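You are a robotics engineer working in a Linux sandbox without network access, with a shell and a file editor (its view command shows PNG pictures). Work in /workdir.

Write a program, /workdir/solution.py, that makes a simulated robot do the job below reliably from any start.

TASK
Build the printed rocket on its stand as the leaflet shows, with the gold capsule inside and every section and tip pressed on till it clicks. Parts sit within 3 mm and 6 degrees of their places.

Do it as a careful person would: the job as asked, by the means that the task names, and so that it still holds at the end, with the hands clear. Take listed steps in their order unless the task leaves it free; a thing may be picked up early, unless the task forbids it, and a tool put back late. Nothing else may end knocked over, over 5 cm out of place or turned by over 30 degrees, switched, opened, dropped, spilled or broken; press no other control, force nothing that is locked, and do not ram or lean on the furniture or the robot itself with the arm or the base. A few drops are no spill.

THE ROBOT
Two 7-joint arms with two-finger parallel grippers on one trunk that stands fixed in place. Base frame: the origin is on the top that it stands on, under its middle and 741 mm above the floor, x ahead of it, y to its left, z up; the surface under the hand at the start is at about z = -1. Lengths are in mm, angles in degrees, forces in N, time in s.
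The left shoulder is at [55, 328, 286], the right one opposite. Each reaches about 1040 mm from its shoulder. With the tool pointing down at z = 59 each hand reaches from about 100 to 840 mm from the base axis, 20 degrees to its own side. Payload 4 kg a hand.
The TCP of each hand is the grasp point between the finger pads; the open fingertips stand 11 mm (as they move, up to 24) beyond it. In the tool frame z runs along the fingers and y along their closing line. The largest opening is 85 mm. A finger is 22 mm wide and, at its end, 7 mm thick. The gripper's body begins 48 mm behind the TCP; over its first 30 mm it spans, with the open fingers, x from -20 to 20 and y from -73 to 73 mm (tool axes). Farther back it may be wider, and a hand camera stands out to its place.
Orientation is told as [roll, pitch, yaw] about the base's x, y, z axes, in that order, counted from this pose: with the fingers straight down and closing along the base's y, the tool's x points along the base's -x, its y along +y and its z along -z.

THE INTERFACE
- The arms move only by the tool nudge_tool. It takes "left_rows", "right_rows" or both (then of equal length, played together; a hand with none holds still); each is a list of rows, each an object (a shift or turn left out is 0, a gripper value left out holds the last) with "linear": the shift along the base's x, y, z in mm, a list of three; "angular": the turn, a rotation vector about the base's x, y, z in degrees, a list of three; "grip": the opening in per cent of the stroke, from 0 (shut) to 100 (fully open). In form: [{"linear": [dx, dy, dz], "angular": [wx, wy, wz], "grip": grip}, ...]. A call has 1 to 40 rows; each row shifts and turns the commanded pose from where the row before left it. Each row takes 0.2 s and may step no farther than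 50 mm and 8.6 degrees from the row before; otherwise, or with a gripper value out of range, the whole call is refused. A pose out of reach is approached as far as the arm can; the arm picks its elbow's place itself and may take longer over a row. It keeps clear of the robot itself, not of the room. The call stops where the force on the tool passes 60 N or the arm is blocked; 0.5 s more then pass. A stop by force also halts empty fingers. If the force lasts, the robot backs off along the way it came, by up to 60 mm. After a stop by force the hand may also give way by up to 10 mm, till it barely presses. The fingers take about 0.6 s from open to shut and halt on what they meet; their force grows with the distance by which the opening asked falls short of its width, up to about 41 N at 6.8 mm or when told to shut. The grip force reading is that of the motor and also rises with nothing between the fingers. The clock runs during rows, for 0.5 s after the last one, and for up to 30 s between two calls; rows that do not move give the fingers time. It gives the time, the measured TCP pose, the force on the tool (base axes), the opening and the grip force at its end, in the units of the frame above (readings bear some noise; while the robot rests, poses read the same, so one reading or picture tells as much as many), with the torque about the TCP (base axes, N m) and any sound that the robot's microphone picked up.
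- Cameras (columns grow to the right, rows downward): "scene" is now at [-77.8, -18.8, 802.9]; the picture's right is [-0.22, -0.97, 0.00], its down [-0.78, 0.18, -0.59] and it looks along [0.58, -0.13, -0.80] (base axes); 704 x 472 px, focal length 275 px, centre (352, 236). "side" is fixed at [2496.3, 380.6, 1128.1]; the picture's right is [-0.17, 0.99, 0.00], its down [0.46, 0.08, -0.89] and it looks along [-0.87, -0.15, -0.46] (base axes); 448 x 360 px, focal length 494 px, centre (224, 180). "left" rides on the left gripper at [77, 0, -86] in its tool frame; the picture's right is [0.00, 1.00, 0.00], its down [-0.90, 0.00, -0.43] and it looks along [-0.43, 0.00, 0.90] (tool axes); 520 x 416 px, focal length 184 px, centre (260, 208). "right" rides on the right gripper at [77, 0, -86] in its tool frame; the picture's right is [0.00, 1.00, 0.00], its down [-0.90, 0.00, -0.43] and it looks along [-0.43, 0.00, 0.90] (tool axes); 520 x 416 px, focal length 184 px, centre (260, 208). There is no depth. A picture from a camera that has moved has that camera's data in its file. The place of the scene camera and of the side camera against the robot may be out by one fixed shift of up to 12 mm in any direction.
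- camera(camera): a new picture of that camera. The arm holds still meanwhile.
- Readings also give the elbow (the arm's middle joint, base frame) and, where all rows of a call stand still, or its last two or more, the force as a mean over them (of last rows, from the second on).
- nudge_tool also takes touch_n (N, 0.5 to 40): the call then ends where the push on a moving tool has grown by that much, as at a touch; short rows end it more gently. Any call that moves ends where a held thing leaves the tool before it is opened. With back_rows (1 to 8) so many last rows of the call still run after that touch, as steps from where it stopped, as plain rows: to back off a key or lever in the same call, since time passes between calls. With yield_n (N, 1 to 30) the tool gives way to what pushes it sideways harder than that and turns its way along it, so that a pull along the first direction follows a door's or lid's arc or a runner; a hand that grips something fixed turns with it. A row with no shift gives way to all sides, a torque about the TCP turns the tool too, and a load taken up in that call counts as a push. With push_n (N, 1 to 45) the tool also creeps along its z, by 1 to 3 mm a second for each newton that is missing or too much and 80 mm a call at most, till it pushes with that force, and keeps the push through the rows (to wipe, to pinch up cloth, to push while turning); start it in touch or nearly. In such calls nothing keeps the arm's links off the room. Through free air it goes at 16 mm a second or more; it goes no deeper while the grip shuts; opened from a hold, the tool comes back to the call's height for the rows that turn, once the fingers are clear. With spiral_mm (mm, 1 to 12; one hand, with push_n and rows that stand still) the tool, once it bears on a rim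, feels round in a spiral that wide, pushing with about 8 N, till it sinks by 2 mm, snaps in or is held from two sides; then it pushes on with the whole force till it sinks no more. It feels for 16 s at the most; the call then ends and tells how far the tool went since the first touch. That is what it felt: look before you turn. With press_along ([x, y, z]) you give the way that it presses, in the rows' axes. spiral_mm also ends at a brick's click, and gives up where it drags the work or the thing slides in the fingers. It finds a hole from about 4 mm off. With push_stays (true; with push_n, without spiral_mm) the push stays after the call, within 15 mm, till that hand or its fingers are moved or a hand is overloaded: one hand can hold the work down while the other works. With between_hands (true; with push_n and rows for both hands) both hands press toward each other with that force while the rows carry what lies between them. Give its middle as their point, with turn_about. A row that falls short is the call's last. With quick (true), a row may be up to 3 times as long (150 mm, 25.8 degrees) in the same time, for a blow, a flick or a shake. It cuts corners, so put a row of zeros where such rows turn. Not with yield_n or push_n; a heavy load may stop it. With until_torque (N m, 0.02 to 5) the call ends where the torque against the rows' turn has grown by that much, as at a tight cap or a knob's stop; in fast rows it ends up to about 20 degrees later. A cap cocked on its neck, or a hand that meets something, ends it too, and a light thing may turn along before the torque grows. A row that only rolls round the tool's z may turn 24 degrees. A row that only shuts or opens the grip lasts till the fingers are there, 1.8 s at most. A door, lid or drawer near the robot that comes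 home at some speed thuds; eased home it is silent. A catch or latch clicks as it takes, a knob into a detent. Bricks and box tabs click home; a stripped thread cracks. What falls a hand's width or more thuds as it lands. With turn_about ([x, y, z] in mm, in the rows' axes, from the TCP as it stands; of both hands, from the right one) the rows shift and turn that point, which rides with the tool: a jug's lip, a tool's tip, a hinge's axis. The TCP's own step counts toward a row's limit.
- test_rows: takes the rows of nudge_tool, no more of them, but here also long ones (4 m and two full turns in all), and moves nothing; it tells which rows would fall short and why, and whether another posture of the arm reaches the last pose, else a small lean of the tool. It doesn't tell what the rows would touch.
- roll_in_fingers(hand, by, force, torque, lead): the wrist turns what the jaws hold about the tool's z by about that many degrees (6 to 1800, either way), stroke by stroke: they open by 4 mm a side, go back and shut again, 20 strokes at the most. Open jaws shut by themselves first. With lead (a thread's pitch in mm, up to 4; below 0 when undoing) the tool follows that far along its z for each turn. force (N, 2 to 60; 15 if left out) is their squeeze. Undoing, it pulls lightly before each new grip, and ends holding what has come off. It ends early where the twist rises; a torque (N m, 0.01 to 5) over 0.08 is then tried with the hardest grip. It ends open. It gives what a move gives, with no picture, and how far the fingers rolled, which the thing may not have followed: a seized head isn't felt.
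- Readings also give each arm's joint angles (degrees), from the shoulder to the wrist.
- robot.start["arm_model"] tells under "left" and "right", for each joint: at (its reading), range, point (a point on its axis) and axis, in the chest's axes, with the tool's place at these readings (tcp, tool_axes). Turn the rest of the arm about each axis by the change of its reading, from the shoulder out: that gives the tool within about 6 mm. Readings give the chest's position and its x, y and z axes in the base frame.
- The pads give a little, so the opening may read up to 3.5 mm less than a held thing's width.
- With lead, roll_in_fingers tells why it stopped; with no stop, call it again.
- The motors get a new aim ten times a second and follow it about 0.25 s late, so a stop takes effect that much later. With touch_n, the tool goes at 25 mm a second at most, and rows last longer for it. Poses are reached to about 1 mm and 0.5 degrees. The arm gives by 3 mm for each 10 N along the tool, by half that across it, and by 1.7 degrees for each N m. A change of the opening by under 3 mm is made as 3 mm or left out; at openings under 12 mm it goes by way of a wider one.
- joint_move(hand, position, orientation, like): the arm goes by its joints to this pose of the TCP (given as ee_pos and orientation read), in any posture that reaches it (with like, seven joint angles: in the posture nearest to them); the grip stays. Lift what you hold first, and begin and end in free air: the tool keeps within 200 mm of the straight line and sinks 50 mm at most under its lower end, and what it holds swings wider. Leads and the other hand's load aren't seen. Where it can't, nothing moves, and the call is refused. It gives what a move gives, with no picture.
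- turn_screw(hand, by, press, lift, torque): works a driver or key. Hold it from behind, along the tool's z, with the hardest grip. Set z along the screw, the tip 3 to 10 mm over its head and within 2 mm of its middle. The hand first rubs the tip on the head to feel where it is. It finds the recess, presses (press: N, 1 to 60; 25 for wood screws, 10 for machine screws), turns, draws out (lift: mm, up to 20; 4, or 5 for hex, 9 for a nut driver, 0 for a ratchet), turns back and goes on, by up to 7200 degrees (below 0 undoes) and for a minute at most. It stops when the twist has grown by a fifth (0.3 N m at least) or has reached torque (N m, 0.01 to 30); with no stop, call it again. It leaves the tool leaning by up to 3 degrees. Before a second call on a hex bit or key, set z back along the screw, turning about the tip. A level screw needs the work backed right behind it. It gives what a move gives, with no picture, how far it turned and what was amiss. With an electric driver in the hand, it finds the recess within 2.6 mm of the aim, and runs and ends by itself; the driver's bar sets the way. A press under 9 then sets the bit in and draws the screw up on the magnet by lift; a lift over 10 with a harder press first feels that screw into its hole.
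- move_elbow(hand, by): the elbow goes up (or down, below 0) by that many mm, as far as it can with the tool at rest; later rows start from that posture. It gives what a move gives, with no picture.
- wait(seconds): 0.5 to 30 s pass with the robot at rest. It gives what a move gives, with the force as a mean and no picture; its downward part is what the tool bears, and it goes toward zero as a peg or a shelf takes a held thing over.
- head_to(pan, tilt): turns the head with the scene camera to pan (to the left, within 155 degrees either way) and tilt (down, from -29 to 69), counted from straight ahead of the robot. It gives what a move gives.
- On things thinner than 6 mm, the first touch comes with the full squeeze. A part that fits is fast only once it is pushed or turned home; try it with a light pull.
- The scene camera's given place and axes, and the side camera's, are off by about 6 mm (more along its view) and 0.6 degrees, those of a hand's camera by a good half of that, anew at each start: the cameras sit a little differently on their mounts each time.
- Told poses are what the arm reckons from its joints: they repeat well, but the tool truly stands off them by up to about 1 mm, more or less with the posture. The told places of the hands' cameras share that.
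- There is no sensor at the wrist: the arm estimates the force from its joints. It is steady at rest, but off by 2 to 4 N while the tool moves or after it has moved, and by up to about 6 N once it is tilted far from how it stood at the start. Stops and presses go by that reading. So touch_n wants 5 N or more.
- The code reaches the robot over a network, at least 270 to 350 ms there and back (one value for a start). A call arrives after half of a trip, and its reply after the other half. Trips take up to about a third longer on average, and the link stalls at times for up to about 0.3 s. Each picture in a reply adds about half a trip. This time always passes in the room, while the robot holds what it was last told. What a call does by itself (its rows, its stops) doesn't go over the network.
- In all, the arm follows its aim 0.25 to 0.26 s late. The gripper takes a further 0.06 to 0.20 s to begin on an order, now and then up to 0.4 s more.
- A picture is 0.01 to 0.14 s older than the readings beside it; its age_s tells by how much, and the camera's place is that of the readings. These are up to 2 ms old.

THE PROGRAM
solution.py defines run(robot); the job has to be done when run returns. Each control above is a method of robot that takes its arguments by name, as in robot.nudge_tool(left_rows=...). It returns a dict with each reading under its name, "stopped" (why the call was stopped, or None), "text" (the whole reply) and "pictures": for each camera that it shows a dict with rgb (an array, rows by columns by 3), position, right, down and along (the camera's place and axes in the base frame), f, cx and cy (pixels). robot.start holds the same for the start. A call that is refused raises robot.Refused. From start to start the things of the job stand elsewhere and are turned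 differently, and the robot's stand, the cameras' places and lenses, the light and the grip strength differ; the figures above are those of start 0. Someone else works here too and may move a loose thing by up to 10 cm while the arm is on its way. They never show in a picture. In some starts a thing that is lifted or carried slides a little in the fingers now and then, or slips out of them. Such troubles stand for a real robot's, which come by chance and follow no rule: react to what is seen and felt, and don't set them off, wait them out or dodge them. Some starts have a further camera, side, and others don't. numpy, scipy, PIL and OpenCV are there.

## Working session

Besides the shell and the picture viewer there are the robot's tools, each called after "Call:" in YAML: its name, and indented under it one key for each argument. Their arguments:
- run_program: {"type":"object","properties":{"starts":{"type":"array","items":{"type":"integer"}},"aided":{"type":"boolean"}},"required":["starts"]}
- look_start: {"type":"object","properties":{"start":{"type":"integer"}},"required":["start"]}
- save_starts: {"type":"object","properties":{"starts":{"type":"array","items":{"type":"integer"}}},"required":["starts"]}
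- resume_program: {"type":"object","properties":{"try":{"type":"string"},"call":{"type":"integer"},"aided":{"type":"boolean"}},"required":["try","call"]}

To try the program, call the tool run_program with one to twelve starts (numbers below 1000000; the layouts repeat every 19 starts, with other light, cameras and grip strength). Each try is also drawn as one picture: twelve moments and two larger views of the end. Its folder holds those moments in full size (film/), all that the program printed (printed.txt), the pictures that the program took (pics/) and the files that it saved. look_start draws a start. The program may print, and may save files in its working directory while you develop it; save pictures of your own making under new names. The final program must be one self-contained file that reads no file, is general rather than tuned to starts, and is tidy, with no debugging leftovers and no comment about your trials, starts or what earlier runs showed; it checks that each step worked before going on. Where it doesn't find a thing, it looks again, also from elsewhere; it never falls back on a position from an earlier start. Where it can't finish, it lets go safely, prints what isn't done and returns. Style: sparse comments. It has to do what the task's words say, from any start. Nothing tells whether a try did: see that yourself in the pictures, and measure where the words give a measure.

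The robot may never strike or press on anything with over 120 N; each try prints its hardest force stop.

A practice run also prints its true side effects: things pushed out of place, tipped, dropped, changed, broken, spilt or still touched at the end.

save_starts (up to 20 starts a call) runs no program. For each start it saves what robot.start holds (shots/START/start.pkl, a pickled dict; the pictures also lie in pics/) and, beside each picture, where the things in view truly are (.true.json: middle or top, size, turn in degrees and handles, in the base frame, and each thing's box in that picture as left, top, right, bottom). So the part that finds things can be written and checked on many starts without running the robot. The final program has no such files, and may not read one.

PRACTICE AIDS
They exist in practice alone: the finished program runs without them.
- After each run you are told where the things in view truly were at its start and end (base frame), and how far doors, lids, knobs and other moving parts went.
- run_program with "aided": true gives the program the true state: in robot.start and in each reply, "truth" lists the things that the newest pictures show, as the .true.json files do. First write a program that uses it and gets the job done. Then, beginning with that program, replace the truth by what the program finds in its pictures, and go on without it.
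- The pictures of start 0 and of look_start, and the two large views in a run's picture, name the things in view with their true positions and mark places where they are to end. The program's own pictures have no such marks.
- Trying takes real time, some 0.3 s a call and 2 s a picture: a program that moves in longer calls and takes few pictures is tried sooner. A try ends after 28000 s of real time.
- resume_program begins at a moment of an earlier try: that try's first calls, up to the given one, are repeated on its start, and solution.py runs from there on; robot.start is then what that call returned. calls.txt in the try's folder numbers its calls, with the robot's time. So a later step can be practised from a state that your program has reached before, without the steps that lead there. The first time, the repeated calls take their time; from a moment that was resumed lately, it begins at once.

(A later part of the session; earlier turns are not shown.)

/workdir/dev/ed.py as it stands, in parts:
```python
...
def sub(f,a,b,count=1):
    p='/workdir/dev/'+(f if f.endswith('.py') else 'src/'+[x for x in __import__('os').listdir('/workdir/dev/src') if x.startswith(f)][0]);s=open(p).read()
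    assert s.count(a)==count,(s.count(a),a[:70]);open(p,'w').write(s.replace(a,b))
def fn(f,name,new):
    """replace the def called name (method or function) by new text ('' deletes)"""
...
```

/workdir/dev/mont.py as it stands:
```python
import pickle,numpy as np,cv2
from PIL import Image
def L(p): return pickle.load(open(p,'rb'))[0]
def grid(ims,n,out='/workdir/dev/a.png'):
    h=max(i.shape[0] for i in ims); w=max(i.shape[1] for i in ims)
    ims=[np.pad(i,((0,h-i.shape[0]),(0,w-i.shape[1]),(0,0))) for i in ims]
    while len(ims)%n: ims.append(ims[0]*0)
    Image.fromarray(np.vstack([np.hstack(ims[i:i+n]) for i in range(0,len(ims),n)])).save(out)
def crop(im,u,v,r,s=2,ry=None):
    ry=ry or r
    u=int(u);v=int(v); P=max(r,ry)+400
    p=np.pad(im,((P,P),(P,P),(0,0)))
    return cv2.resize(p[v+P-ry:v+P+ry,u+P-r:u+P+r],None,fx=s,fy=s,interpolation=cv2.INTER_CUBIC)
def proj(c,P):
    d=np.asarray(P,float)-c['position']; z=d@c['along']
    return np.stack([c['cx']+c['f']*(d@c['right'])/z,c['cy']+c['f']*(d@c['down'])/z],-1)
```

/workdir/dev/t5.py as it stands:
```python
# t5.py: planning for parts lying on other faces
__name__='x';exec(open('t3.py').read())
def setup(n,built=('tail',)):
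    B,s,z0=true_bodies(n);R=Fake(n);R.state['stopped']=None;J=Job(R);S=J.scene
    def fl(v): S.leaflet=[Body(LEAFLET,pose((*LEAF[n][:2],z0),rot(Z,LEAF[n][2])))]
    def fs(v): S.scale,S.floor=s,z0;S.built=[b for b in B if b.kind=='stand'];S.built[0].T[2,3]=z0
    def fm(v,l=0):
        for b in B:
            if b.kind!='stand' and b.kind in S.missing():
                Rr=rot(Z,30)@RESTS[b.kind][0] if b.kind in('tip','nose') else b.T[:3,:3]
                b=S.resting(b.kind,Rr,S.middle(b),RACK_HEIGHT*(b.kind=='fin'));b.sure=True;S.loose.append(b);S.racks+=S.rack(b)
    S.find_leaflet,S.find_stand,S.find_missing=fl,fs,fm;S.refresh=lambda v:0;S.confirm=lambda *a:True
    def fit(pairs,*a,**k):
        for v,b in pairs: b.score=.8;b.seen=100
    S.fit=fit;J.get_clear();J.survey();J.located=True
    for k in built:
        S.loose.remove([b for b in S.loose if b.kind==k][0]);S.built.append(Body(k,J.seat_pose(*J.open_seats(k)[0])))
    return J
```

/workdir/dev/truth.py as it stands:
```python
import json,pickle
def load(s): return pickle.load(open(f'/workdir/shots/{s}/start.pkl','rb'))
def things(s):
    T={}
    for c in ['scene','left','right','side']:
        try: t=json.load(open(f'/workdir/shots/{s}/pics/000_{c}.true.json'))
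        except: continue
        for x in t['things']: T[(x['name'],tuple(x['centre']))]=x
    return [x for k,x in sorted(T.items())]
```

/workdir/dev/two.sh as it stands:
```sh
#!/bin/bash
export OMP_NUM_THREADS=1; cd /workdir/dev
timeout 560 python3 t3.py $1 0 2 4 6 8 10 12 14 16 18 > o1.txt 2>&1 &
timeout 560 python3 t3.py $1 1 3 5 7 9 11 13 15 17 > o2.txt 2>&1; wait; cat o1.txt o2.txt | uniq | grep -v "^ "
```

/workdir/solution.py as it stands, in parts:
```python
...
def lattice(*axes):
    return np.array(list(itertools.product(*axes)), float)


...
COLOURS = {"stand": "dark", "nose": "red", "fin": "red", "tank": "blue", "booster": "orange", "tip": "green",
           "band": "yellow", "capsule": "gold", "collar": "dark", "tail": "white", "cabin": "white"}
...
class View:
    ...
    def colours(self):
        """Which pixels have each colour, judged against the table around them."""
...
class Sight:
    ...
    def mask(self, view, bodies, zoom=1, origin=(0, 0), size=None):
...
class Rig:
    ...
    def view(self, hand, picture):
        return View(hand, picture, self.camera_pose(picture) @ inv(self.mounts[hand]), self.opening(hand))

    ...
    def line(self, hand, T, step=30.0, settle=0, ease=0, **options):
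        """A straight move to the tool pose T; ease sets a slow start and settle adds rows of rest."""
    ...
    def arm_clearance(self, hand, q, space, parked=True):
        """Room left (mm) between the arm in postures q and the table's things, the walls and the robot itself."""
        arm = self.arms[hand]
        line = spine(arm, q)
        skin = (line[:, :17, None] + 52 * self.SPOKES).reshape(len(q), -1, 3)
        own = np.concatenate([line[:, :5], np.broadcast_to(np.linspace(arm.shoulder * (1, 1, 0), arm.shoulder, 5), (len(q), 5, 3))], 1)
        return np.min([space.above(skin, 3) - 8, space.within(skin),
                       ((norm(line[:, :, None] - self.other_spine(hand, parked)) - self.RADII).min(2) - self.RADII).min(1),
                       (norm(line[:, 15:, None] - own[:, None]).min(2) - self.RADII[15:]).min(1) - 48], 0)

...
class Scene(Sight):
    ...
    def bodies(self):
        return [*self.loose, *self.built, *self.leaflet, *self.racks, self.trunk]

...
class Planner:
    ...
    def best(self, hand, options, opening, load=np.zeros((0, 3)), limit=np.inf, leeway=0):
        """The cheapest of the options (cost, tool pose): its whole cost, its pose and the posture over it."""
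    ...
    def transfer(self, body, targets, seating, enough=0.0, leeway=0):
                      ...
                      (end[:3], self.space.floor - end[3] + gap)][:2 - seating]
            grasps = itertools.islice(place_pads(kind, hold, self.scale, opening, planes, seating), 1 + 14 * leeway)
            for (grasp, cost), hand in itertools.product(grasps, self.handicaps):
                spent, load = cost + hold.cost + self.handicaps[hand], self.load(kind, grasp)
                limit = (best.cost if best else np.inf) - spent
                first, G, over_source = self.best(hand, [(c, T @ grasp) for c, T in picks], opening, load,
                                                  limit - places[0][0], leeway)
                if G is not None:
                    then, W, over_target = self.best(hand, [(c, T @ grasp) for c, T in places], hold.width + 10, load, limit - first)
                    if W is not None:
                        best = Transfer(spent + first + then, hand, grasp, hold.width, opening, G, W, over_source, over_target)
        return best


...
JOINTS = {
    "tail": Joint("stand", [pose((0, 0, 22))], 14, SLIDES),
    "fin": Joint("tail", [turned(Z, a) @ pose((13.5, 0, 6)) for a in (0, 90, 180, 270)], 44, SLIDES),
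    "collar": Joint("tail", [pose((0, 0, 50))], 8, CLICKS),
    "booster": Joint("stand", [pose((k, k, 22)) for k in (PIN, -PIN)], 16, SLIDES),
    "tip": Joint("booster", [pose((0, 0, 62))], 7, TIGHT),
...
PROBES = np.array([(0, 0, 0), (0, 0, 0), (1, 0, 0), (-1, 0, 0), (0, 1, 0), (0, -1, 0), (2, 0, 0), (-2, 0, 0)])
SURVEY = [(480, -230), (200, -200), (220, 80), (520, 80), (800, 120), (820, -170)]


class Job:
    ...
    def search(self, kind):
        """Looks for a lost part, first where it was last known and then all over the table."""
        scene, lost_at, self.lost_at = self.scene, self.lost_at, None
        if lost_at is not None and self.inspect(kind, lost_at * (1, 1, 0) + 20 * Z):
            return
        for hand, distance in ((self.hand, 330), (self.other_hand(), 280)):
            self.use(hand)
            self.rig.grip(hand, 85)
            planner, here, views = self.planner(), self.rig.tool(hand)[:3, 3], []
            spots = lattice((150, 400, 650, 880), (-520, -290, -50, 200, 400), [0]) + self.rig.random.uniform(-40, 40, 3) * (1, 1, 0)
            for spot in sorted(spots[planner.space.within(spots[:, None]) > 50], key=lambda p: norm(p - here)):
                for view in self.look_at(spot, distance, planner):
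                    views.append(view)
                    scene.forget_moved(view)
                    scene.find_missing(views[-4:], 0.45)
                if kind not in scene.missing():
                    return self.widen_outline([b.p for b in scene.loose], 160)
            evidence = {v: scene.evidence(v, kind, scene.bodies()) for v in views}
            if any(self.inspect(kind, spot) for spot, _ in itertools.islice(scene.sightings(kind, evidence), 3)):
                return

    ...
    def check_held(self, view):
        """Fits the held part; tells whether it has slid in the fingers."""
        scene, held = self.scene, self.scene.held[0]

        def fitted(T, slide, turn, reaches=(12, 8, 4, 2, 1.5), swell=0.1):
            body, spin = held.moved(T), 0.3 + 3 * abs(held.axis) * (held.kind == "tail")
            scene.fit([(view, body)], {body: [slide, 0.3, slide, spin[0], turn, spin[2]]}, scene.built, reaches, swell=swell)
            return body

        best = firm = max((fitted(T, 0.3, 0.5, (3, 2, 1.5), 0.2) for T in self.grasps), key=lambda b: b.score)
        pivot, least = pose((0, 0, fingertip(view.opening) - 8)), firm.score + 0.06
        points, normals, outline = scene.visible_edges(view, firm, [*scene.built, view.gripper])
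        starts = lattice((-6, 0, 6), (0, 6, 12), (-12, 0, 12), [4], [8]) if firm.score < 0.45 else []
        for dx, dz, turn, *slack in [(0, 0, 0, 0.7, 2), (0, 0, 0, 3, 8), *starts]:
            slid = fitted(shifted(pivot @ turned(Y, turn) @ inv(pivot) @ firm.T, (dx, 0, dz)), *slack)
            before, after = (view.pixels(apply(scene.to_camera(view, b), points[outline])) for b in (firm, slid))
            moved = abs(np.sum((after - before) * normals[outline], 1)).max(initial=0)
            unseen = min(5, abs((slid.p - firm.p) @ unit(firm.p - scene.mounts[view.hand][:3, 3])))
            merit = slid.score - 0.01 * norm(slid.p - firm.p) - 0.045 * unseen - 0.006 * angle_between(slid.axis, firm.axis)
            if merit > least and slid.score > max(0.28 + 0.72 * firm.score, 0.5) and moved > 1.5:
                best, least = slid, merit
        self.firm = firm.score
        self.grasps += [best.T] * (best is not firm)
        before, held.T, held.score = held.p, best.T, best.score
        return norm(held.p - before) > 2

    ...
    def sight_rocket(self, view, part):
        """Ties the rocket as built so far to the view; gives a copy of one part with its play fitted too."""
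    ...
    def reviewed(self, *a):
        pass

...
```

```bash
cd /workdir/dev && sed -n 341,700p src/j_job.py
```

```text
        spots = lattice(range(100, 700, 15), range(-450, 300, 15), [0])
        spots = spots[(spots[:, :2] @ edges[:, :2].T + edges[:, 2]).max(1) < -10]
        free = cv2.distanceTransform(np.uint8(space.maps[0] < space.floor + 1), cv2.DIST_L2, 3)
        room = free[tuple(np.int32(spots[:, :2] - space.CORNER).T)]
        cost, chosen = 0.1 * abs(norm(spots[:, :2] - shoulder[:2]) - 450) - np.minimum(room, 100), []
        for T in self.rig.tried:
            cost += 20 * (norm(spots[:, :2] - T[:2, 3]) < 70)
        for i in np.argsort(cost):
            if room[i] > 42 and len(chosen) < count and all(norm(spots[i] - c) > 80 for c in chosen):
                chosen.append(spots[i])
        return chosen

    def lying_at(self, kind, R, spot, lift=0.0):
        yaws = range(0, 360, 30) if kind == "fin" or abs(R[2, 2]) < 0.99 else range(0, 90 if kind == "tail" else 1, 15)
        return [self.scene.resting(kind, rot(Z, yaw) @ R, spot, lift) for yaw in yaws]

    def set_down(self, targets, planner):
        rig, scene, held = self.rig, self.scene, self.scene.held[0]
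        T, view = self.carry(targets, planner)
        scene.refresh(view)
        body = Body(held.kind, T)
        if self.space().above(scene.points(body, held.shape.corners), 2) < -2:
            raise Failed("the place to set it down is taken")
        rig.line(self.hand, shifted(T, 12 * Z) @ inv(held.T), 20)
        rig.lower(self.hand, shifted(T, -8 * Z) @ inv(held.T))
        rig.unload(self.hand)
        self.lost_at, body.sure = body.p, any(abs(R[2, 2] - T[2, 2]) < 0.03 for R in RESTS[body.kind])
        scene.loose.append(body)
        self.release()

    def stage(self, body, seats, planner):
        """Moves a part that cannot be seated from where it lies to a place or a side from which it can."""
        kind, fallback = body.kind, None
        rests = sorted((R for R in RESTS[kind] if R[2, 2] > -0.9), key=lambda R: (R[2, 2] < 0.9, abs(R[2, 2] - body.axis[2])))
        for leeway, R, spot in itertools.product((0, 1), rests, self.free_spots(planner, 3)):
            # A lying tip is stood up on the rim of its base, from where it rights itself.
            on_rim = kind == "tip" and R[2, 2] > 0 > body.axis[2]
            poses = self.lying_at(kind, rot(Y, 22 * on_rim) @ R, spot, 2 * on_rim)
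            plan = planner.transfer(body, [b.T for b in poses], False, 200, leeway)
            if plan:
                fallback = fallback or (plan, [b.T for b in poses])
                upright = [b.T for b in self.lying_at(kind, np.eye(3), spot) if max(R[2, 2], body.axis[2]) < 0.9]
                targets = [b.T for b in poses
                           if on_rim or planner.transfer(b, seats, True, 200) or planner.transfer(b, upright, False, 200)]
                plan = planner.transfer(body, targets, False, 100 * leeway, leeway)
                if plan:
                    break
        else:
            if not fallback:
                return self.drag(body, planner)
            plan, targets = fallback
        if self.pick(body, plan, planner.space):
            self.set_down(targets, planner)

    def hover(self, points, opening, planner, way=np.zeros(3)):
        """Takes the fingertips over one of the points, with room to move on by way; gives the tool's pose on it."""
        axes = [tool_axes(yaw, lean) for yaw, lean in lattice(range(0, 360, 15), (0, 8, -8, 16, -16, 24, -24, 40))]
        tools = [pose(p - R[:, 2] * fingertip(opening), R) for p in points for R in axes]
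        options = [(3 * slant(T[:3, :3]), T) for T in tools
                   if not way.any() or all(planner.fits(shifted(T, k * way), opening) for k in (0, 0.5, 1))]
        plans = {h: planner.best(h, options, opening) for h in planner.handicaps}
        hand = min(plans, key=lambda h: plans[h][0] + planner.handicaps[h])
        _, tool, q = plans[hand]
        if q is not None:
            self.use(hand)
            self.rig.grip(hand, opening)
            self.travel(q)
        return tool

    def drag(self, body, planner):
        """Draws a part that the fingers cannot get round toward open room, with their tips on its top."""
        rig, scene, space, middle = self.rig, self.scene, planner.space, self.scene.middle(body)
        corners, ways, outward = scene.points(body, body.shape.corners), disc(0, 0, 36), middle - scene.built[0].p
        wish = outward if norm(outward[:2]) < 110 else self.table.points.mean(0) @ np.eye(2, 3) - middle
        crowding = [np.mean([space.height(corners + k * way, 3) > corners[:, 2].min() + 1 for k in (0.3, 0.6, 1)])
                    - 0.2 * unit(way) @ unit(wish) + 0.1 * rig.random.random() for way in ways]
        tops = middle + np.vstack([0 * Z, disc(0, 0, 7)[::4]])
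        tops[:, 2] = Space(scene.floor, scene.solids([body]), self.outline, scene.wall_side()).height(tops, 0)
        for way in ways[np.argsort(crowding)[:5]]:
            tool = self.hover(tops[tops[:, 2] > middle[2]], 0, planner, way)
            if tool is not None:
                rig.line(self.hand, shifted(tool, 12 * Z), 15)
                rig.lower(self.hand, shifted(tool, -9 * Z), 1, 5)
                rig.shift(self.hand, -3 * Z, 1.5)
                rig.shift(self.hand, way - 2 * Z, 3, touch_n=20)
                body.sure = False
                return self.release()
        raise Failed(f"the {body.kind} is out of reach")

    # ------------------------------------------------------------ assembling

    def seat_pose(self, base, seat):
        return base.T @ pose(seat[:3, 3] * self.scene.scale, seat[:3, :3])

    def open_seats(self, kind):
        built, joint = self.scene.built, JOINTS[kind]
        return [(base, seat) for base in built if base.kind == joint.base for seat in joint.seats
                if all(norm(b.p - self.seat_pose(base, seat)[:3, 3]) > 8 for b in built if b.kind == kind)]

    def sight_rocket(self, view, part):
        """Ties the rocket as built so far to the view; gives a copy of one part with its play fitted too."""
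        scene, own = self.scene, part.moved(part.T)
        scene.fit([(view, b) for b in scene.built], {tuple(scene.built): [1.5, 1.5, 0, 0, 0, 1.5]},
                  scene.bodies() + scene.held, drift=(0.7, 0.7, 0.4))
        self.match = np.average([b.score for b in scene.built], weights=[b.seen for b in scene.built])
        if sum(b.seen * (0.35 - b.score) for b in scene.built) > 30:
            self.located = False
            raise Failed("the rocket is not where it was")
        own.T, others = part.T, [b for b in scene.bodies() + scene.held if b is not part]
        scene.fit([(view, own)], {own: [0.4, 0.4, 0, 0, 0, 2 * (part.kind in ("tail", "fin"))]}, others, (3, 2, 1.5))
        return own

    def insert(self, seats, planner):
        """Lines the held part up over its seat and lowers it in; gives its pose there."""
        rig, scene, hand, held = self.rig, self.scene, self.hand, self.scene.held[0]
        T, view = self.carry([self.seat_pose(*s) for s in seats], planner)
        base, _ = min(seats, key=lambda s: norm(self.seat_pose(*s)[:3, 3] - T[:3, 3]))
        on_base, joint, as_planned = inv(base.T) @ T, JOINTS[held.kind], held.axis
        depth, seen = joint.depth * scene.scale, self.sight_rocket(view, base)

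        def aim(height, offset=0.0):
            return shifted(seen.T @ on_base @ inv(held.T), height * Z + offset - view.drift)

        def check_grasp(view):
            if self.check_held(view) and angle_between(held.axis, as_planned) > 7:
                raise Failed(f"the {held.kind} has turned in the fingers")

        over = max([depth] + [scene.points(b, b.shape.high)[2] - T[2, 3] for b in scene.built if b.kind == "capsule"]) + 4
        rig.line(hand, aim(over + 2), 15)
        for i, offset in enumerate(PROBES @ T[:3, :3].T):
            for _ in range(3):
                view = self.look()
                check_grasp(view)
                seen = self.sight_rocket(view, base)
                miss = norm(aim(over)[:2, 3] - rig.tool(hand)[:2, 3])
                rig.line(hand, aim(over, offset), 5, settle=3)
                if miss < 3:
                    break
            if self.enter(aim(0, offset), depth, joint.fit, i):
                return base.T @ on_base
            rig.line(hand, aim(over), 5)
        raise Failed(f"the {held.kind} does not go in")

    def enter(self, home, depth, fit, attempt):
        """Lowers the tool toward the pose home, where the held part is that deep in its seat; tells whether it went in."""
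        rig, hand = self.rig, self.hand
        unloaded, sunk = rig.force(hand), 0
        if rig.lower(hand, shifted(home, (depth - 4) * Z)) > 1.8 and (fit == TIGHT or fit == CLICKS and attempt % 3 == 2):
            sunk = rig.push(hand, home, 19 + 2 * attempt if fit == TIGHT else 14 + attempt, unloaded)
        if (rig.tool(hand) - home)[2, 3] > depth - 2.2 and not (fit == TIGHT and sunk > 0.7):
            return False
        if fit == TIGHT:
            rig.push(hand, home, fit, unloaded)
        elif not rig.snapped and (rig.lower(hand, shifted(home, -2.5 * Z), 2.5) > 4 or fit == CLICKS):
            rig.push(hand, rig.tool(hand), fit, unloaded)
        return fit != SLIDES or (rig.tool(hand) - home)[2, 3] < max(depth - 9, depth / 2 + 2)

    def verify(self, body):
        """Looks whether a part that was let go is on its seat, and how high; if not, it counts as lost."""
        scene, view, best = self.scene, self.look(), body.moved(body.T)
        self.sight_rocket(view, body)
        for height in np.arange(0, JOINTS[body.kind].depth + 2, 3):
            fitted = body.moved(shifted(body.T, height * Z))
            if height < 7 or best.score < 0.6:
                scene.fit([(view, fitted)], {fitted: [0.5, 0.5, 2, 0, 0, 2]}, [b for b in scene.bodies() if b is not body], (3, 2, 1.5))
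            best = fitted if fitted.score > best.score + 0.02 else best
        self.fitted = best.p - body.p, best.score
        shows = view.colours[COLOURS[body.kind]][(scene.mask(view, [best]) > 0) & ~scene.covered(view, [])]
        if best.score < 0.4 or shows.sum() <= 0.2 * shows.size or norm((best.p - body.p)[:2]) > 3.5:
            raise Failed(f"the {body.kind} is not on its seat")
        return best.p[2] - body.p[2]

    def press(self, body, height, force):
        """Presses a part that stands that high over its seat home, from above."""
        rig, scene = self.rig, self.scene
        opening, top = {"nose": 16, "tip": 8}.get(body.kind, 0), body.shape.high * Z + 14 * X * (body.kind == "fin")
        if opening:
            top = np.interp(opening / 2 / scene.scale, *body.shape.lathes[0][1][::-1].T) * Z
        tool = self.hover([scene.points(body, top) + height * Z], opening, self.planner(body))
        if tool is None:
            raise Failed(f"the {body.kind} cannot be reached from above")
        view, hand = self.look(), self.hand
        tool = shifted(tool, -body.p)
        tool = shifted(tool, self.sight_rocket(view, body).p - view.drift)
        rig.line(hand, shifted(tool, 9 * Z), 10, settle=3)
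        unloaded = rig.force(hand)
        if any(rig.lower(hand, shifted(tool, -beyond * Z)) > 1 for beyond in (5, 9 + max(height, 0))):
            rig.push(hand, tool, force, unloaded)
        self.release(20)

    def drive_home(self, body, height):
        clicks = JOINTS[body.kind].fit != SLIDES
        for force in (44, 52, 0) if clicks else (12, 0):
            if clicks and self.rig.snapped:
                return
            height = self.verify(body) if height is None else height
            if not clicks and height < 4:
                return
            if force:
                self.press(body, height, force)
            height = None
        self.not_home.append(body.kind)

    def found_seated(self, body, seats):
        """The pose on a seat of a lost part that has come to rest over it, or None."""
        for T in seats:
            offset = inv(T) @ body.T
            if offset[2, 2] > 0.985 and norm(offset[:2, 3]) < 3 and -3 < offset[2, 3] < JOINTS[body.kind].depth + 2:
                return T @ turned(Z, heading(offset[:3, 0]) * (body.kind == "tail"))
        return None

    def add(self, kind):
        """One attempt at the next part of that kind; tells whether it is on."""
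        scene = self.scene
        for _ in range(3):
            if kind in scene.missing():
                self.search(kind)
        if kind in scene.missing():
            raise Lost(f"the {kind} was not found anywhere")
        for body in [b for b in scene.loose if b.kind == kind and not b.sure]:
            self.inspect(kind, scene.middle(body), body)
        parts, seats = [b for b in scene.loose if b.kind == kind], self.open_seats(kind)
        if not parts:
            raise Failed(f"the {kind} is not where it seemed to be")
        targets = [self.seat_pose(*s) for s in seats]
        for body in [b for b in parts if norm((scene.middle(b) - scene.built[0].p)[:2]) < 95] or parts:
            planner, T = self.planner(body), self.found_seated(body, targets)
            plan = planner.transfer(body, targets, True)
            if plan or T is not None:
                break
        else:
            self.stage(body, targets, planner)
            return False
        if T is not None:
            scene.loose.remove(body)
            return self.secure(Body(kind, T), body.p[2] - T[2, 3])
        self.rig.snapped = False
        if not self.pick(body, plan, planner.space):
            return False
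        return self.secure(Body(kind, self.insert(seats, planner)))

    def secure(self, body, height=None):
        """Lets go of a part on its seat and sees to it that it is home; if that fails, it counts as lost."""
        self.scene.built.append(body)
        try:
            self.release()
            self.drive_home(body, height)
        except Failed:
            self.scene.built.remove(body)
            self.lost_at = body.p
            raise
        self.lost_at, self.rig.tried = None, []
        return True

    def recover(self, attempt):
        """Sets down whatever the hand still holds, and raises the hand."""
        rig, scene = self.rig, self.scene
        if scene.held and not rig.held_width:
            scene.held, self.lost_at = [], rig.tool(self.hand)[:3, 3]
            rig.robot.wait(seconds=2)
        if not scene.held:
            return self.release()
        planner, held = self.planner(), scene.held[0]
        rig.unload(self.hand)
        self.rise(planner.space)
        rests, lift = (RESTS[held.kind], 0) if attempt < 2 else ([(rig.tool(self.hand) @ held.T)[:3, :3]], 3 * (attempt - 2))
        self.set_down([b.T for spot in self.free_spots(planner, 2 + attempt) for R in rests
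                       for b in self.lying_at(held.kind, R, spot, lift)], planner)

    def persist(self, name, step, attempts):
        """Tries a step till it gives True, freeing the hand after each failure."""
        for _ in range(attempts):
            try:
                if not self.located:
                    self.find_rocket() if self.calibrated else self.survey()
                    self.located = True
                if step():
                    return True
            except (Failed, self.rig.robot.Refused) as failure:
                print(f"{name}: {failure}")
                if not self.free_hand() or isinstance(failure, Lost):
                    break
        return False

    def free_hand(self):
        for attempt in range(6):
            try:
                self.recover(attempt)
                return True
            except (Failed, self.rig.robot.Refused) as failure:
                print(f"letting go: {failure}")
        return False

    def review(self):
        """Looks the finished rocket over from several sides and names what is amiss."""
        scene = self.scene
        views = self.look_round(scene.built[0].p + 90 * Z)
        scene.fit([(v, b) for v in views for b in scene.built], {}, scene.bodies(), drift=1.5)
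        for body in scene.built:
            fitted = body.moved(body.T)
            scene.fit([(v, fitted) for v in views], {fitted: [2, 2, 2, 2, 2, 2 * has_heading(body)]},
                      [b for b in scene.bodies() if b is not body])
            shift, turn = norm(fitted.p - body.p), norm(to_rotvec((fitted.T @ inv(body.T))[:3, :3]))
            self.reviewed(body.kind, fitted.p - body.p, "%.1f seen %.0f score %.2f" % (turn, fitted.seen, fitted.score))
            if fitted.seen > 40 and (shift > 3 or turn > 6 or fitted.score < 0.25):
                print(f"Not sure: the {body.kind} seems {shift:.1f} mm and {turn:.0f} degrees off its place.")
        return True

    def reviewed(self, *a):
        pass

    def build(self):
        self.get_clear()
        todo = list(ORDER)
        while todo and self.persist(todo[0], lambda: self.add(todo[0]), 14):
            todo.pop(0)
        if not todo:
            self.persist("last look", self.review, 2)
        if self.located and not self.scene.held:
            self.persist("parking", self.park, 2)
        if todo:
            print("Not done, still to be put on:", ", ".join(todo))
        if self.not_home:
            print("Not done, pressed on but not home:", ", ".join(self.not_home))
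        if not todo and not self.not_home:
            print("The rocket is built.")


def run(robot):
    try:
        Job(robot).build()
    except (Failed, robot.Refused) as failure:
        print(f"Not done, the rocket could not be begun: {failure}")
```

```bash
cd /workdir/dev && cat t6.py && cat drop.py && cat tr.py && cat rec.py && ./two.sh 0
```

```text
exec(open('t5.py').read())
n=int(sys.argv[1]);J=setup(n,[]);S=J.scene;print('scale',S.scale);seen=set()
for k in ORDER:
    b0=[b for b in S.loose if b.kind==k][0];S.loose.remove(b0)
    if k not in seen and (len(sys.argv)<3 or k in sys.argv):
        seen.add(k);P=J.planner(b0);spot=J.free_spots(P,1)[0];seats=[J.seat_pose(*s) for s in J.open_seats(k)]
        for R in RESTS[k]:
            if R[2,2]>.99: continue
            L=J.lying_at(k,R,spot)[::2];up=[b.T for b in J.lying_at(k,np.eye(3) if R[2,2]>-.9 else rot(Y,90),spot)]
            f=lambda p:round(p.cost) if p else '-'
            print(k,R[2].round(1),*[f'{f(P.transfer(b,seats,True,200))}/{f(P.transfer(b,up,False,200))}' for b in L],flush=True)
    S.built.append(Body(k,J.seat_pose(*J.open_seats(k)[0])))

# ---- dev: drops
DROP={'p':{'fin':.2,'capsule':.6,'nose':.5},'other':.35,'left':0,'f':0}
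def _drops():
    pick,swing=Job.pick,Rig.swing;rng=[];done=set()
    def p2(s,b,*a):
        if not rng: rng.append(np.random.default_rng(int(s.rig.robot.start['pictures']['left']['rgb'].sum())))
        key=len(s.scene.built);DROP['left']=0;r=pick(s,b,*a)
        if r and key not in done:
            done.add(key);DROP['left']=rng[0].random()<DROP['p'].get(b.kind,DROP['other']);DROP['f']=max(0,rng[0].uniform(-.2,.9))
        return r
    def s2(s,h,q,*a):
        if not(s.held_width and DROP['left']): return swing(s,h,q,*a)
        DROP['left']=0;q0=s.joints(h)
        if DROP['f']: swing(s,h,q0+DROP['f']*(q-q0))
        d=unit((s.arms[h].tool(q)-s.tool(h))[:3,3]*(1,1,0))*12;g=(s.opening(h)+8)/.85
        s.robot.nudge_tool(**{h+'_rows':[{'linear':d.tolist(),'grip':g}]*3});tr('PRINT DROP',s.tool(h)[:3,3].round())
        s.aims[h]=shifted(s.aims[h],3*d);s.grip(h,0)
    Job.pick,Rig.swing=p2,s2
_drops()

# ---- dev tracing
import traceback
_TF=[None,None]
def tr(*a):
    R=_TF[1];s=f'[{R.n if R else 0}] '+' '.join(str(x) for x in a)
    if _TF[0]: _TF[0].write(s+'\n');_TF[0].flush()
def _wrap(cls,name,before=None,after=None):
    f=getattr(cls,name)
    def g(s,*a,**k):
        t=time.process_time()
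        if before: tr(name,before(s,*a,**k))
        r=f(s,*a,**k)
        if after: tr(' '+name,'->',after(s,r,*a,**k),*(['cpu %.0f'%(time.process_time()-t)] if time.process_time()-t>3 else []))
        return r
    setattr(cls,name,g)
def _b(b): return f'{b.kind} {b.p} yaw {heading(b.T[:3,0]):.1f} tilt {angle_between(b.axis,Z):.1f} q{b.quality:.2f}'
def _st(s,h): return f"at {s.tool(h)[:3,3]} F {s.force(h)} op {s.opening(h):.1f} t {s.last['clock']:.0f} {s.last.get('heard') or ''} {str(s.last['stopped'] or '')[:50]}"
_PEND=[]
def _dump():
    while _PEND:
        n,J,v=_PEND.pop();S=J.scene
        t=_TF[1].truth;t=t['things'] if isinstance(t,dict) else t
        for b in S.held if t else ():
            m=apply(v.tool,S.middle(b))+v.drift;x=min(t,key=lambda x:norm(m-x['centre']));a=angle_between(v.tool[:3,:3]@b.axis,Z)
            if 1.5<norm(m-x['centre'])<25 or abs(a-x['tilt'])>1.6: tr('TRUTH held err',m-x['centre'],'tilt %.0f/%d'%(a,x['tilt']),x['name'])
        with open('states.pkl','ab') as f: pickle.dump((n,dict(S.mounts),S.scale,S.floor,{g:[(b.kind,b.T,b.hand) for b in getattr(S,g)] for g in('loose','held','built')},[b.T for b in S.leaflet],[b.T for b in S.racks],v.hand,v.tool,v.drift,v.opening),f)
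def install():
    _wrap(Job,'add',lambda s,k:'=========== '+k)
    _wrap(Job,'survey',None,lambda s,r:'\n   '.join([f'scale {s.scene.scale:.3f} floor {s.scene.floor:.1f}']+[_b(b) for b in s.scene.built+s.scene.loose]))
    _wrap(Job,'pick',lambda s,b,p,sp:f'{_b(b)} {p.hand} cost {p.cost:.0f} lean {angle_between(p.source[:3,2],-Z):.0f}/{angle_between(p.target[:3,2],-Z):.0f} w {p.width:.1f}',lambda s,r,*a:f'{r} '+_st(s.rig,s.hand))
    _wrap(Job,'check_held',None,lambda s,r,v:f'{r} {s.scene.held[0].p} ax {s.scene.held[0].axis*57.3} score {s.scene.held[0].score:.2f}/{s.firm:.2f}')
    _wrap(Job,'sight_rocket',None,lambda s,r,v,*a:f'{s.match:.2f} drift {v.drift} stand {s.scene.built[0].p[:2]} {heading(s.scene.built[0].T[:3,0]):.1f} own {(r.p-a[0].p)[:2]} {to_rotvec(r.T[:3,:3]@a[0].T[:3,:3].T)[2]:.1f}')
    _wrap(Job,'verify',None,lambda s,r,b,*a:'%s %.2f'%s.fitted)
    for n in ('press','stage','recover','search','set_down','calibrate','drag','find_rocket'): _wrap(Job,n,lambda s,*a,**k:'')
    _wrap(Scene,'confirm',None,lambda s,r,b,*a:f'{r} '+_b(b))
    _wrap(Rig,'lower',None,lambda s,r,h,T,*a,**k:f'short {r:.1f} off {(s.tool(h)-T)[:2,3]} '+_st(s,h))
    _wrap(Rig,'push',None,lambda s,r,h,T,f,*a,**k:f'{f} sunk {r:.1f} off {(s.tool(h)-T)[:2,3]} '+_st(s,h))
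    _wrap(Job,'inspect',None,lambda s,r,k,*a:f'{r} '+' | '.join(_b(b) for b in s.scene.loose if b.kind==k))
    Job.reviewed=lambda s,*a:tr('  REVIEW',*a)
    look=Job.look
    def l2(s):
        _dump();v=look(s);_PEND.append((_TF[1].n,s,v));return v
    Job.look=l2
    note=Rig.note
    def n2(s,h,reply,aim):
        _dump()
        if reply.get('heard'): tr('HEARD',reply['heard'],reply[h+'_contact_force'])
        return note(s,h,reply,aim)
    Rig.note=n2
_print=print
def print(*a,**k):
    tr('PRINT',*a)
    if str(a[0]).startswith(('Not ','The ')): _print(*a)
_run=run
_done=[]
def run(robot,**k):
    if not _done: install();_done.append(1)
    _TF[0]=open('trace.txt','w');_TF[1]=R=Rec(robot,**k)
    try: _run(R)
    except EndOfLog as e: tr('END',e)
    except BaseException:
        tr(traceback.format_exc());_print(traceback.format_exc().split('\n')[-2])
    _dump();tr('cpu %.0f'%time.process_time())

# ---- dev recorder
import pickle, os, time
np.set_printoptions(precision=1,suppress=True,linewidth=170)
def _pack(r):
    r=dict(r)
    if 'pictures' in r: r['pictures']={k:{**p,'rgb':cv2.imencode('.png',p['rgb'])[1]} for k,p in r['pictures'].items() if k in HANDS or 'arm_model' in r or len(r['pictures'])==1}
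    return r
def _unpack(r):
    r=dict(r)
    if 'pictures' in r: r['pictures']={k:{**p,'rgb':cv2.imdecode(p['rgb'],1)} for k,p in r['pictures'].items()}
    return r
def read_log(path):
    out=[]
    with open(path,'rb') as f:
        while True:
            try: out.append(pickle.load(f))
            except EOFError: return out
class EndOfLog(BaseException): pass
class Rec:
    class Refused(Exception): pass
    def __init__(s,robot,log=None,upto=None,save='log.pkl'):
        s.robot=robot;s.old=read_log(log) if log else [];s.f=open(save,'wb') if save else None;s.n=0;s.truth=None
        if upto is not None:
            k=[i for i,e in enumerate(s.old) if e[3]==upto][0];s.old=s.old[:k+1]
        e=s.old.pop(0) if s.old else ('start',{},_pack(robot.start),0)
        s.start=_unpack(e[2]);s.put(e)
    def put(s,e):
        if s.f: pickle.dump(e,s.f);s.f.flush()
    def __getattr__(s,name):
        def call(**k):
            if s.old:
                e=s.old.pop(0)
                if e[0]!=name: raise EndOfLog(f'diverged at {e[3]}: {name} vs {e[0]}')
            elif s.robot is None: raise EndOfLog('end')
            else:
                try: e=(name,k,_pack(getattr(s.robot,name)(**k)),s.n+1)
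                except s.robot.Refused as x: e=(name,k,str(x),s.n)
            s.n=e[3];s.put(e)
            if name=='camera': s.truth=e[2].get('truth')
            if isinstance(e[2],str): raise s.Refused(e[2])
            return _unpack(e[2])
        return call
The rocket is built.
0 fin:30/30(78) finL8/8(91) finL0/0(34) finL8/7(58) colL0/0(38) booL23/23(52) booL23/23(80) tipL59/55[ 6. 25.](170) tipL34/58[-10.  21.](126) tipL5/5(46) tanL8/7(27) banL23/22(62) cabL38/37(91) capL23/22(56) nosL35/60(141) 17 clock 629 cpu 31
The rocket is built.
2 boo:38/38(89) tip:56/60[-1. 25.](182) tip:56/60[-1. 25.](181) 17 clock 606 cpu 20
The rocket is built.
4 finL8/8(85) finL8/8(50) colL0/0(33) booL8/8(38) booL23/23(87) tip:54/60[ 7. 25.](192) tip:34/58[-10.  22.](119) nos:43/60(156) 17 clock 636 cpu 26
The rocket is built.
6 tip:59/55[ 5. 25.](152) tip:54/60[ 6. 26.](153) 16 clock 555 cpu 18
The rocket is built.
8 tip:54/60[ 6. 26.](155) tip:54/60[ 6. 26.](151) 16 clock 544 cpu 18
The rocket is built.
10 finL23/23(93) finL8/8(52) finL8/8(58) finL8/8(57) colL0/0(22) booL8/8(26) booL23/23(53) tipL56/60[ 1. 25.](178) tip:54/60[ 7. 25.](167) 15 clock 593 cpu 19
The rocket is built.
12 tip:54/60[ 6. 26.](168) tip:61/55[-1. 26.](174) nosL32/60(136) 16 clock 635 cpu 22
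The rocket is built.
14 tipL56/60[-1. 26.](220) tipL20/14(77) tipL59/55[ 5. 25.](178) 17 clock 683 cpu 24
The rocket is built.
16 finL0/0(86) finL0/0(47) colL0/0(29) boo:15/15(76) tipL59/55[ 5. 25.](183) tip:59/55[ 5. 25.](166) nos:42/53(147) 15 clock 609 cpu 27
The rocket is built.
18 tip:56/60[ 0. 26.](190) tip:59/55[ 6. 26.](163) 15 clock 526 cpu 16
The rocket is built.
1 boo:45/45(108) tipL56/60[ 1. 25.](212) tipL34/58[-10.  21.](115) 19 clock 737 cpu 32
The rocket is built.
3 boo:38/38(89) tip:54/60[ 6. 26.](165) tip:56/60[-1. 26.](177) nos:43/60(193) 15 clock 555 cpu 15
The rocket is built.
5 tip:59/55[ 6. 25.](157) tip:56/60[ 1. 25.](181) 16 clock 569 cpu 19
The rocket is built.
7 booL8/8(64) tipL59/55[ 4. 26.](160) tip:59/55[ 4. 26.](239) 15 clock 606 cpu 20
The rocket is built.
9 tip:59/55[ 4. 25.](152) tip:56/60[-1. 26.](206) 16 clock 580 cpu 19
The rocket is built.
11 tip:54/60[ 6. 26.](159) tip:54/60[ 6. 26.](155) 15 clock 551 cpu 18
The rocket is built.
13 tip:56/60[ 1. 25.](168) tip:34/58[-10.  22.](110) tan:45/45(80) cab:38/37(78) 16 clock 576 cpu 18
The rocket is built.
15 fin:23/23(74) tip:54/60[ 7. 25.](149) tipL24/21[ 7. 15.](113) tipL61/55[ 0. 26.](201) 16 clock 626 cpu 24
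The rocket is built.
17 tip:59/55[ 4. 26.](162) tipL49/43[ 6. 25.](175) 16 clock 607 cpu 19
```

```bash
cd /workdir/dev && export OMP_NUM_THREADS=1 && sed -i "s/else rot(Y,90),spot/else RESTS[k][-2],spot/" t6.py && (timeout 500 python3 t6.py 3 tail collar tank cabin booster > o1.txt 2>&1 & timeout 500 python3 t6.py 8 tail band capsule nose fin > o2.txt 2>&1; wait; cat o1.txt o2.txt); cat sm.sh; cat tg.sh
```

```text
scale 0.9758064516129032
tail [-0.7  0.7  0. ] 138/- -/- -/- 127/127 -/- 102/102
tail [-0.  0. -1.] -/102 -/116 -/130
collar [-1.   0.   0.2] 105/138 -/- 192/- 116/124 -/- 93/97
collar [-1.  0.  0.] 134/- -/- -/- 130/148 -/- 105/114
collar [-0.  0. -1.] -/107
booster [-1.  0.  0.] -/- -/- -/- -/137 -/- -/106
booster [-0.  0. -1.] -/109
tank [-1.  0.  0.] 129/196 -/- 205/217 126/133 -/- 98/102
tank [-0.  0. -1.] -/102
cabin [-1.  0.  0.] 112/197 -/- 200/217 123/140 -/- 99/106
cabin [-0.  0. -1.] -/101
scale 1.0
tail [-0.7  0.7  0. ] 111/106 90/85 85/83 139/140 98/95 92/90
tail [-0.  0. -1.] -/88 -/82 -/81
fin [1. 0. 0.] 163/142 116/98 101/83 147/115 125/92 105/87
fin [-0.  1.  0.] -/130 -/133 -/147 -/130 -/148 -/154
fin [-0. -1.  0.] -/130 -/144 -/181 -/131 -/130 -/143
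band [-1.   0.   0.2] 105/103 82/84 81/78 134/135 93/90 88/85
band [-1.  0.  0.] 120/122 97/- 93/95 147/152 105/107 100/102
band [-0.  0. -1.] -/84
capsule [-1.  0.  0.] -/137 -/- -/110 -/168 -/122 -/117
nose [-1.  0. -0.] 116/117 95/96 90/91 144/148 103/104 97/97
nose [-0.9  0.  -0.4] 211/- 195/- 122/- 177/- 137/- 129/-
#!/bin/bash
# sm.sh RUNPREFIX : compact summary
for d in /workdir/runs/$1*; do echo "== $(basename $d)"; python3 - $d <<'PY'
import sys,re
out=[]
for l in open(sys.argv[1]+'/trace.txt'):
    m=re.match(r'\[(\d+)\]\s+(\w+) ?(.*)',l)
    if not m:
        if 'Error' in l or 'File' in l: out.append('\n'+l.strip())
        continue
    n,k,r=m.groups()
    if k=='add': out.append(f'|{n}:'+r.split()[-1][:3])
    elif k=='pick' and not r.startswith('->'): out.append(('L' if ' left ' in r else 'R')+re.search(r'lean (\S+)',r)[1])
    elif k=='pick' and 'False' in r: out.append('REPLAN')
    elif k in('stage','drag','search','press','find_rocket'): out.append(k)
    elif k=='push': out.append('p%s/%s'%re.match(r'-> (\d+) sunk (\S+)',r).groups())
    elif k=='HEARD': out.append('*'+r.split()[0].replace('snap','')+'%.0f'%float(r.split()[-1][:-1]))
    elif k=='PRINT': out.append(f'<{n} {r}>')
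    elif k=='TRUTH': out.append(f'<{n} T {r[9:]}>')
    elif k=='check_held' and 'True' in r: out.append('SLID')
    elif k=='verify' and float(r.split('] ')[1].split()[0])<0.55: out.append('v'+r[2:])
    elif k=='sight_rocket' and float(r.split()[1])<0.47: out.append(f'match{n}:'+r.split()[1])
    elif k=='REVIEW':
        v=[float(x) for x in re.findall(r'-?\d+\.?\d*',r)]
        if v[4]>0 and (sum(x*x for x in v[:3])>4 or v[3]>3 or v[5]<.42): out.append(f'<R {r}>')
print(' '.join(out))
PY
done
#!/bin/bash
# tg.sh RUN a b : trace lines
awk -v a=$2 -v b=$3 -F'[][]' '$1=="" && $2>=a && $2<=b' /workdir/runs/$1/trace.txt | sed -E 's/stopped in row/row/; s/ +/ /g' | cut -c1-${4:-150}
```

```bash
cd /workdir/dev && cat ed.py && cat lint.py && python3 lint.py; cat env.py | head -50; cat rp.py
```

```text
import re
def sub(f,a,b,count=1):
    p='/workdir/dev/'+(f if f.endswith('.py') else 'src/'+[x for x in __import__('os').listdir('/workdir/dev/src') if x.startswith(f)][0]);s=open(p).read()
    assert s.count(a)==count,(s.count(a),a[:70]);open(p,'w').write(s.replace(a,b))
def fn(f,name,new):
    """replace the def called name (method or function) by new text ('' deletes)"""
    p='/workdir/dev/src/'+[x for x in __import__('os').listdir('/workdir/dev/src') if x.startswith(f)][0];L=open(p).read().split('\n')
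    hits=[i for i,l in enumerate(L) if re.match(r'\s{0,4}def '+name+r'\(',l)];assert len(hits)==1,(name,hits);i=hits[0];ind=len(L[i])-len(L[i].lstrip())
    j=i+1
    while j<len(L) and (not L[j].strip() or len(L[j])-len(L[j].lstrip())>ind): j+=1
    k=j
    while not L[k-1].strip(): k-=1
    L[i:k if new else j]=new.strip('\n').split('\n') if new else []
    open(p,'w').write('\n'.join(L))
# undefined global names, unused locals and definitions
import ast,glob,builtins,symtable,re
src=''.join(open(f).read() for f in sorted(glob.glob('/workdir/dev/src/*.py')));top=symtable.symtable(src,'s','exec')
G={s.get_name() for s in top.get_symbols() if s.is_assigned() or s.is_imported() or s.is_namespace()}|set(dir(builtins))
def walk(t):
    for s in t.get_symbols():
        if s.is_global() and s.get_name() not in G: print('undefined',t.get_name(),s.get_name())
    for c in t.get_children(): walk(c)
walk(top);T=ast.parse(src)
for f in ast.walk(T):
    if isinstance(f,ast.FunctionDef):
        used={n.id for n in ast.walk(f) if isinstance(n,ast.Name) and isinstance(n.ctx,ast.Load)}
        for x in {n.id for n in ast.walk(f) if isinstance(n,ast.Name)}|{a.arg for a in f.args.args}:
            if x not in used and x not in('_','self'): print('unused',f.name,x)
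        if len(re.findall(r'\b'+f.name+r'\b',src))<2 and f.name!='run': print('uncalled',f.name)
for i,l in enumerate(src.split('\n')):
    if len(l)>132: print('long',len(l),l.strip()[:50])
long 135 own = np.concatenate([line[:, :5], np.broadcast_to
long 133 then, W, over_target = self.best(hand, [(c, T @ gr
long 133 spots = lattice((150, 400, 650, 880), (-520, -290,
long 136 scene.fit([(view, fitted)], {fitted: [0.5, 0.5, 2,
import glob
for _f in sorted(glob.glob('/workdir/dev/src/*.py'))+['/workdir/dev/rec.py']: exec(compile(open(_f).read(),_f,'exec'))
from mont import grid,crop
from truth import load,things
NAME={'rocket stand':'stand','tail section':'tail','booster tip':'tip','tank section':'tank','cabin section':'cabin','nose cone':'nose'}
def true_bodies(n,flip=180):
    T=things(n%19);st=[t for t in T if t['name']=='rocket stand'][0];s=st['size'][0]/124;z0=st['foot_top_z'][0];B=[]
    for t in T:
        k=NAME.get(t['name'],t['name']);R=rot(Z,t['yaw']+(flip if t['tilt']>45 else 0))@rot(Y,t['tilt'])
        B.append(Body(k,pose(np.array(t['centre'])-R@SHAPES[k].middle*s,R)))
    return B,s,z0
def show(b): return f'{b.kind} {b.p} yaw {heading(b.T[:3,0]):.1f} tilt {angle_between(b.axis,Z):.1f} score {b.score:.2f}'
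class Stub:
    def __init__(s,start): s.start=start
def log_views(path):
    L=read_log(path);rig=Rig(Stub(_unpack(L[0][2])));V=[rig.view(h,rig.last['pictures'][h]) for h in HANDS]
    for e in L[1:]:
        if isinstance(e[2],str): continue
        if e[0]=='camera': V.append(rig.view(e[1]['camera'],_unpack(e[2])['pictures'][e[1]['camera']]));V[-1].n=e[3]
        else: rig.last=e[2]
    return rig,V
PAL={'wood':(190,170,140),'white':(255,255,255),'dark':(60,60,90),'red':(255,0,0),'gold':(150,110,0),'orange':(255,120,0),'yellow':(255,255,0),'green':(0,200,0),'blue':(0,0,255)}
def classes(v):
    im=np.zeros_like(v.rgb)
    for k,c in PAL.items(): im[v.colours[k]]=c
    return im
def patch(S,v,centre,bodies=(),r=24,z=5,others=None,img=None):
    uv=S.project(v,centre)
    if (uv<0).any() or (uv>v.size).any(): return None
    im=crop(v.rgb if img is None else img,uv[0],uv[1],r,z).copy();o=np.array([int(uv[0])-r,int(uv[1])-r])
    for b in bodies:
        e=S.visible_edges(v,b,[*(S.bodies() if others is None else others),*v.held,Body(gripper(v.opening),np.eye(4),v.hand)])
        for p in v.pixels(apply(S.to_camera(v,b),e[0])): cv2.circle(im,np.int32((p-o+.5)*z),1 if z>4 else 0,(0,255,255),-1)
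    return im
def compare(S,found,B,s):
    out=[]
    for b in found:
        t=min((t for t in B if t.kind==b.kind),key=lambda t:norm(apply(t.T,t.shape.middle*s)-S.middle(b)));d=norm(apply(t.T,t.shape.middle*s)-S.middle(b))
        a=abs(angle_between(b.axis,Z)-angle_between(t.axis,Z));per={'stand':180,'tail':90,'fin':360}.get(b.kind)
        if per: a=max(a,abs(wrap(heading(b.T[:3,0])-heading(t.T[:3,0]),per)))
        b.bad=d>4 or a>8;t.hit=getattr(t,'hit',0) or d<15
        out.append('%s %.2f'%(b.kind[:3],b.quality)+(' !!%.0fmm/%.0f'%(d,a) if b.bad else ''))
    return ' '.join(out)+' MISSING '*any(not getattr(t,'hit',0) for t in B)+' '.join(t.kind for t in B if not getattr(t,'hit',0))
def states(run,want=None):
    run=sorted(glob.glob(f'/workdir/runs/{run}*'))[0];ST={e[0]:e for e in read_log(run+'/states.pkl')}
    with open(run+'/log.pkl','rb') as f:
        e0=pickle.load(f);rig=Rig(Stub(_unpack(e0[2])));S0=Scene({},[a.shoulder for a in rig.arms.values()])
        while True:
            try: e=pickle.load(f)
            except EOFError: return
# replay(run, upto): runs the program on a log and returns the Job as it stands at that call
exec(open('env.py').read())
def replay(run,upto):
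    run=glob.glob(f'/workdir/runs/{run}*')[0]
    R=Rec(None,run+'/log.pkl',upto,None);J=Job(R)
    try: J.build()
    except EndOfLog as e: print('END',R.n,e)
    return J
```

```bash
cd /workdir/dev && cp -r src src_038b && cat > e.py <<'EOF'
from ed import *
sub('j','        self.firm = firm.score\n','')
sub('j','        self.match = np.average([b.score for b in scene.built], weights=[b.seen for b in scene.built])\n','')
sub('j','        self.fitted = best.p - body.p, best.score\n','')
sub('j','''            self.reviewed(body.kind, fitted.p - body.p, "%.1f seen %.0f score %.2f" % (turn, fitted.seen, fitted.score))\n''','')
fn('j','reviewed','')
sub('g','''        own = np.concatenate([line[:, :5], np.broadcast_to(np.linspace(arm.shoulder * (1, 1, 0), arm.shoulder, 5), (len(q), 5, 3))], 1)
''','''        column = np.linspace(arm.shoulder * (1, 1, 0), arm.shoulder, 5)
        own = np.concatenate([line[:, :5], np.broadcast_to(column, (len(q), 5, 3))], 1)
''')
sub('i','''                    then, W, over_target = self.best(hand, [(c, T @ grasp) for c, T in places], hold.width + 10, load, limit - first)
''','''                    then, W, over_target = self.best(hand, [(c, T @ grasp) for c, T in places], hold.width + 10, load,
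                                                     limit - first)
''')
sub('j','''            spots = lattice((150, 400, 650, 880), (-520, -290, -50, 200, 400), [0]) + self.rig.random.uniform(-40, 40, 3) * (1, 1, 0)
''','''            spots = SEARCH + self.rig.random.uniform(-40, 40, 3) * (1, 1, 0)
''')
sub('j','''(800, 120), (820, -170)]
''','''(800, 120), (820, -170)]
SEARCH = lattice((150, 400, 650, 880), (-520, -290, -50, 200, 400), [0])
''')
sub('j','''        self.sight_rocket(view, body)
        for height in np.arange(0, JOINTS''','''        self.sight_rocket(view, body)
        others = [b for b in scene.bodies() if b is not body]
        for height in np.arange(0, JOINTS''')
sub('j','''{fitted: [0.5, 0.5, 2, 0, 0, 2]}, [b for b in scene.bodies() if b is not body], (3, 2, 1.5))''','''{fitted: [0.5, 0.5, 2, 0, 0, 2]}, others, (3, 2, 1.5))''')
EOF
python3 e.py && cat > dbg.py <<'EOF'
import sys
s=sys.stdin.read()
def before(a,b):
    global s
    assert s.count(a)==1,a
    s=s.replace(a,b+a)
before('        self.grasps += [best.T]','        self.firm = firm.score\n')
before('        if sum(b.seen * (0.35 - b.score)','        self.match = np.average([b.score for b in scene.built], weights=[b.seen for b in scene.built])\n')
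before('        shows = view.colours[COLOURS[body.kind]][(scene.mask(view, [best])','        self.fitted = best.p - body.p, best.score\n')
before('            if fitted.seen > 40 and (shift > 3','            self.reviewed(body.kind, fitted.p - body.p, "%.1f seen %.0f score %.2f" % (turn, fitted.seen, fitted.score))\n')
sys.stdout.write(s)
EOF
cat > mk.sh <<'EOF'
#!/bin/bash
cd /workdir/dev; (cat src/*.py | python3 dbg.py; cat rec.py "$@") > ../solution.py; python3 -c "exec(open('../solution.py').read())"
EOF
python3 lint.py; ./mk.sh tr.py drop.py; df -h /workdir | tail -1; du -sh /workdir/runs
```

```text
/dev/vda        252G  6.1G   76G   8% /
4.1G	/workdir/runs
```

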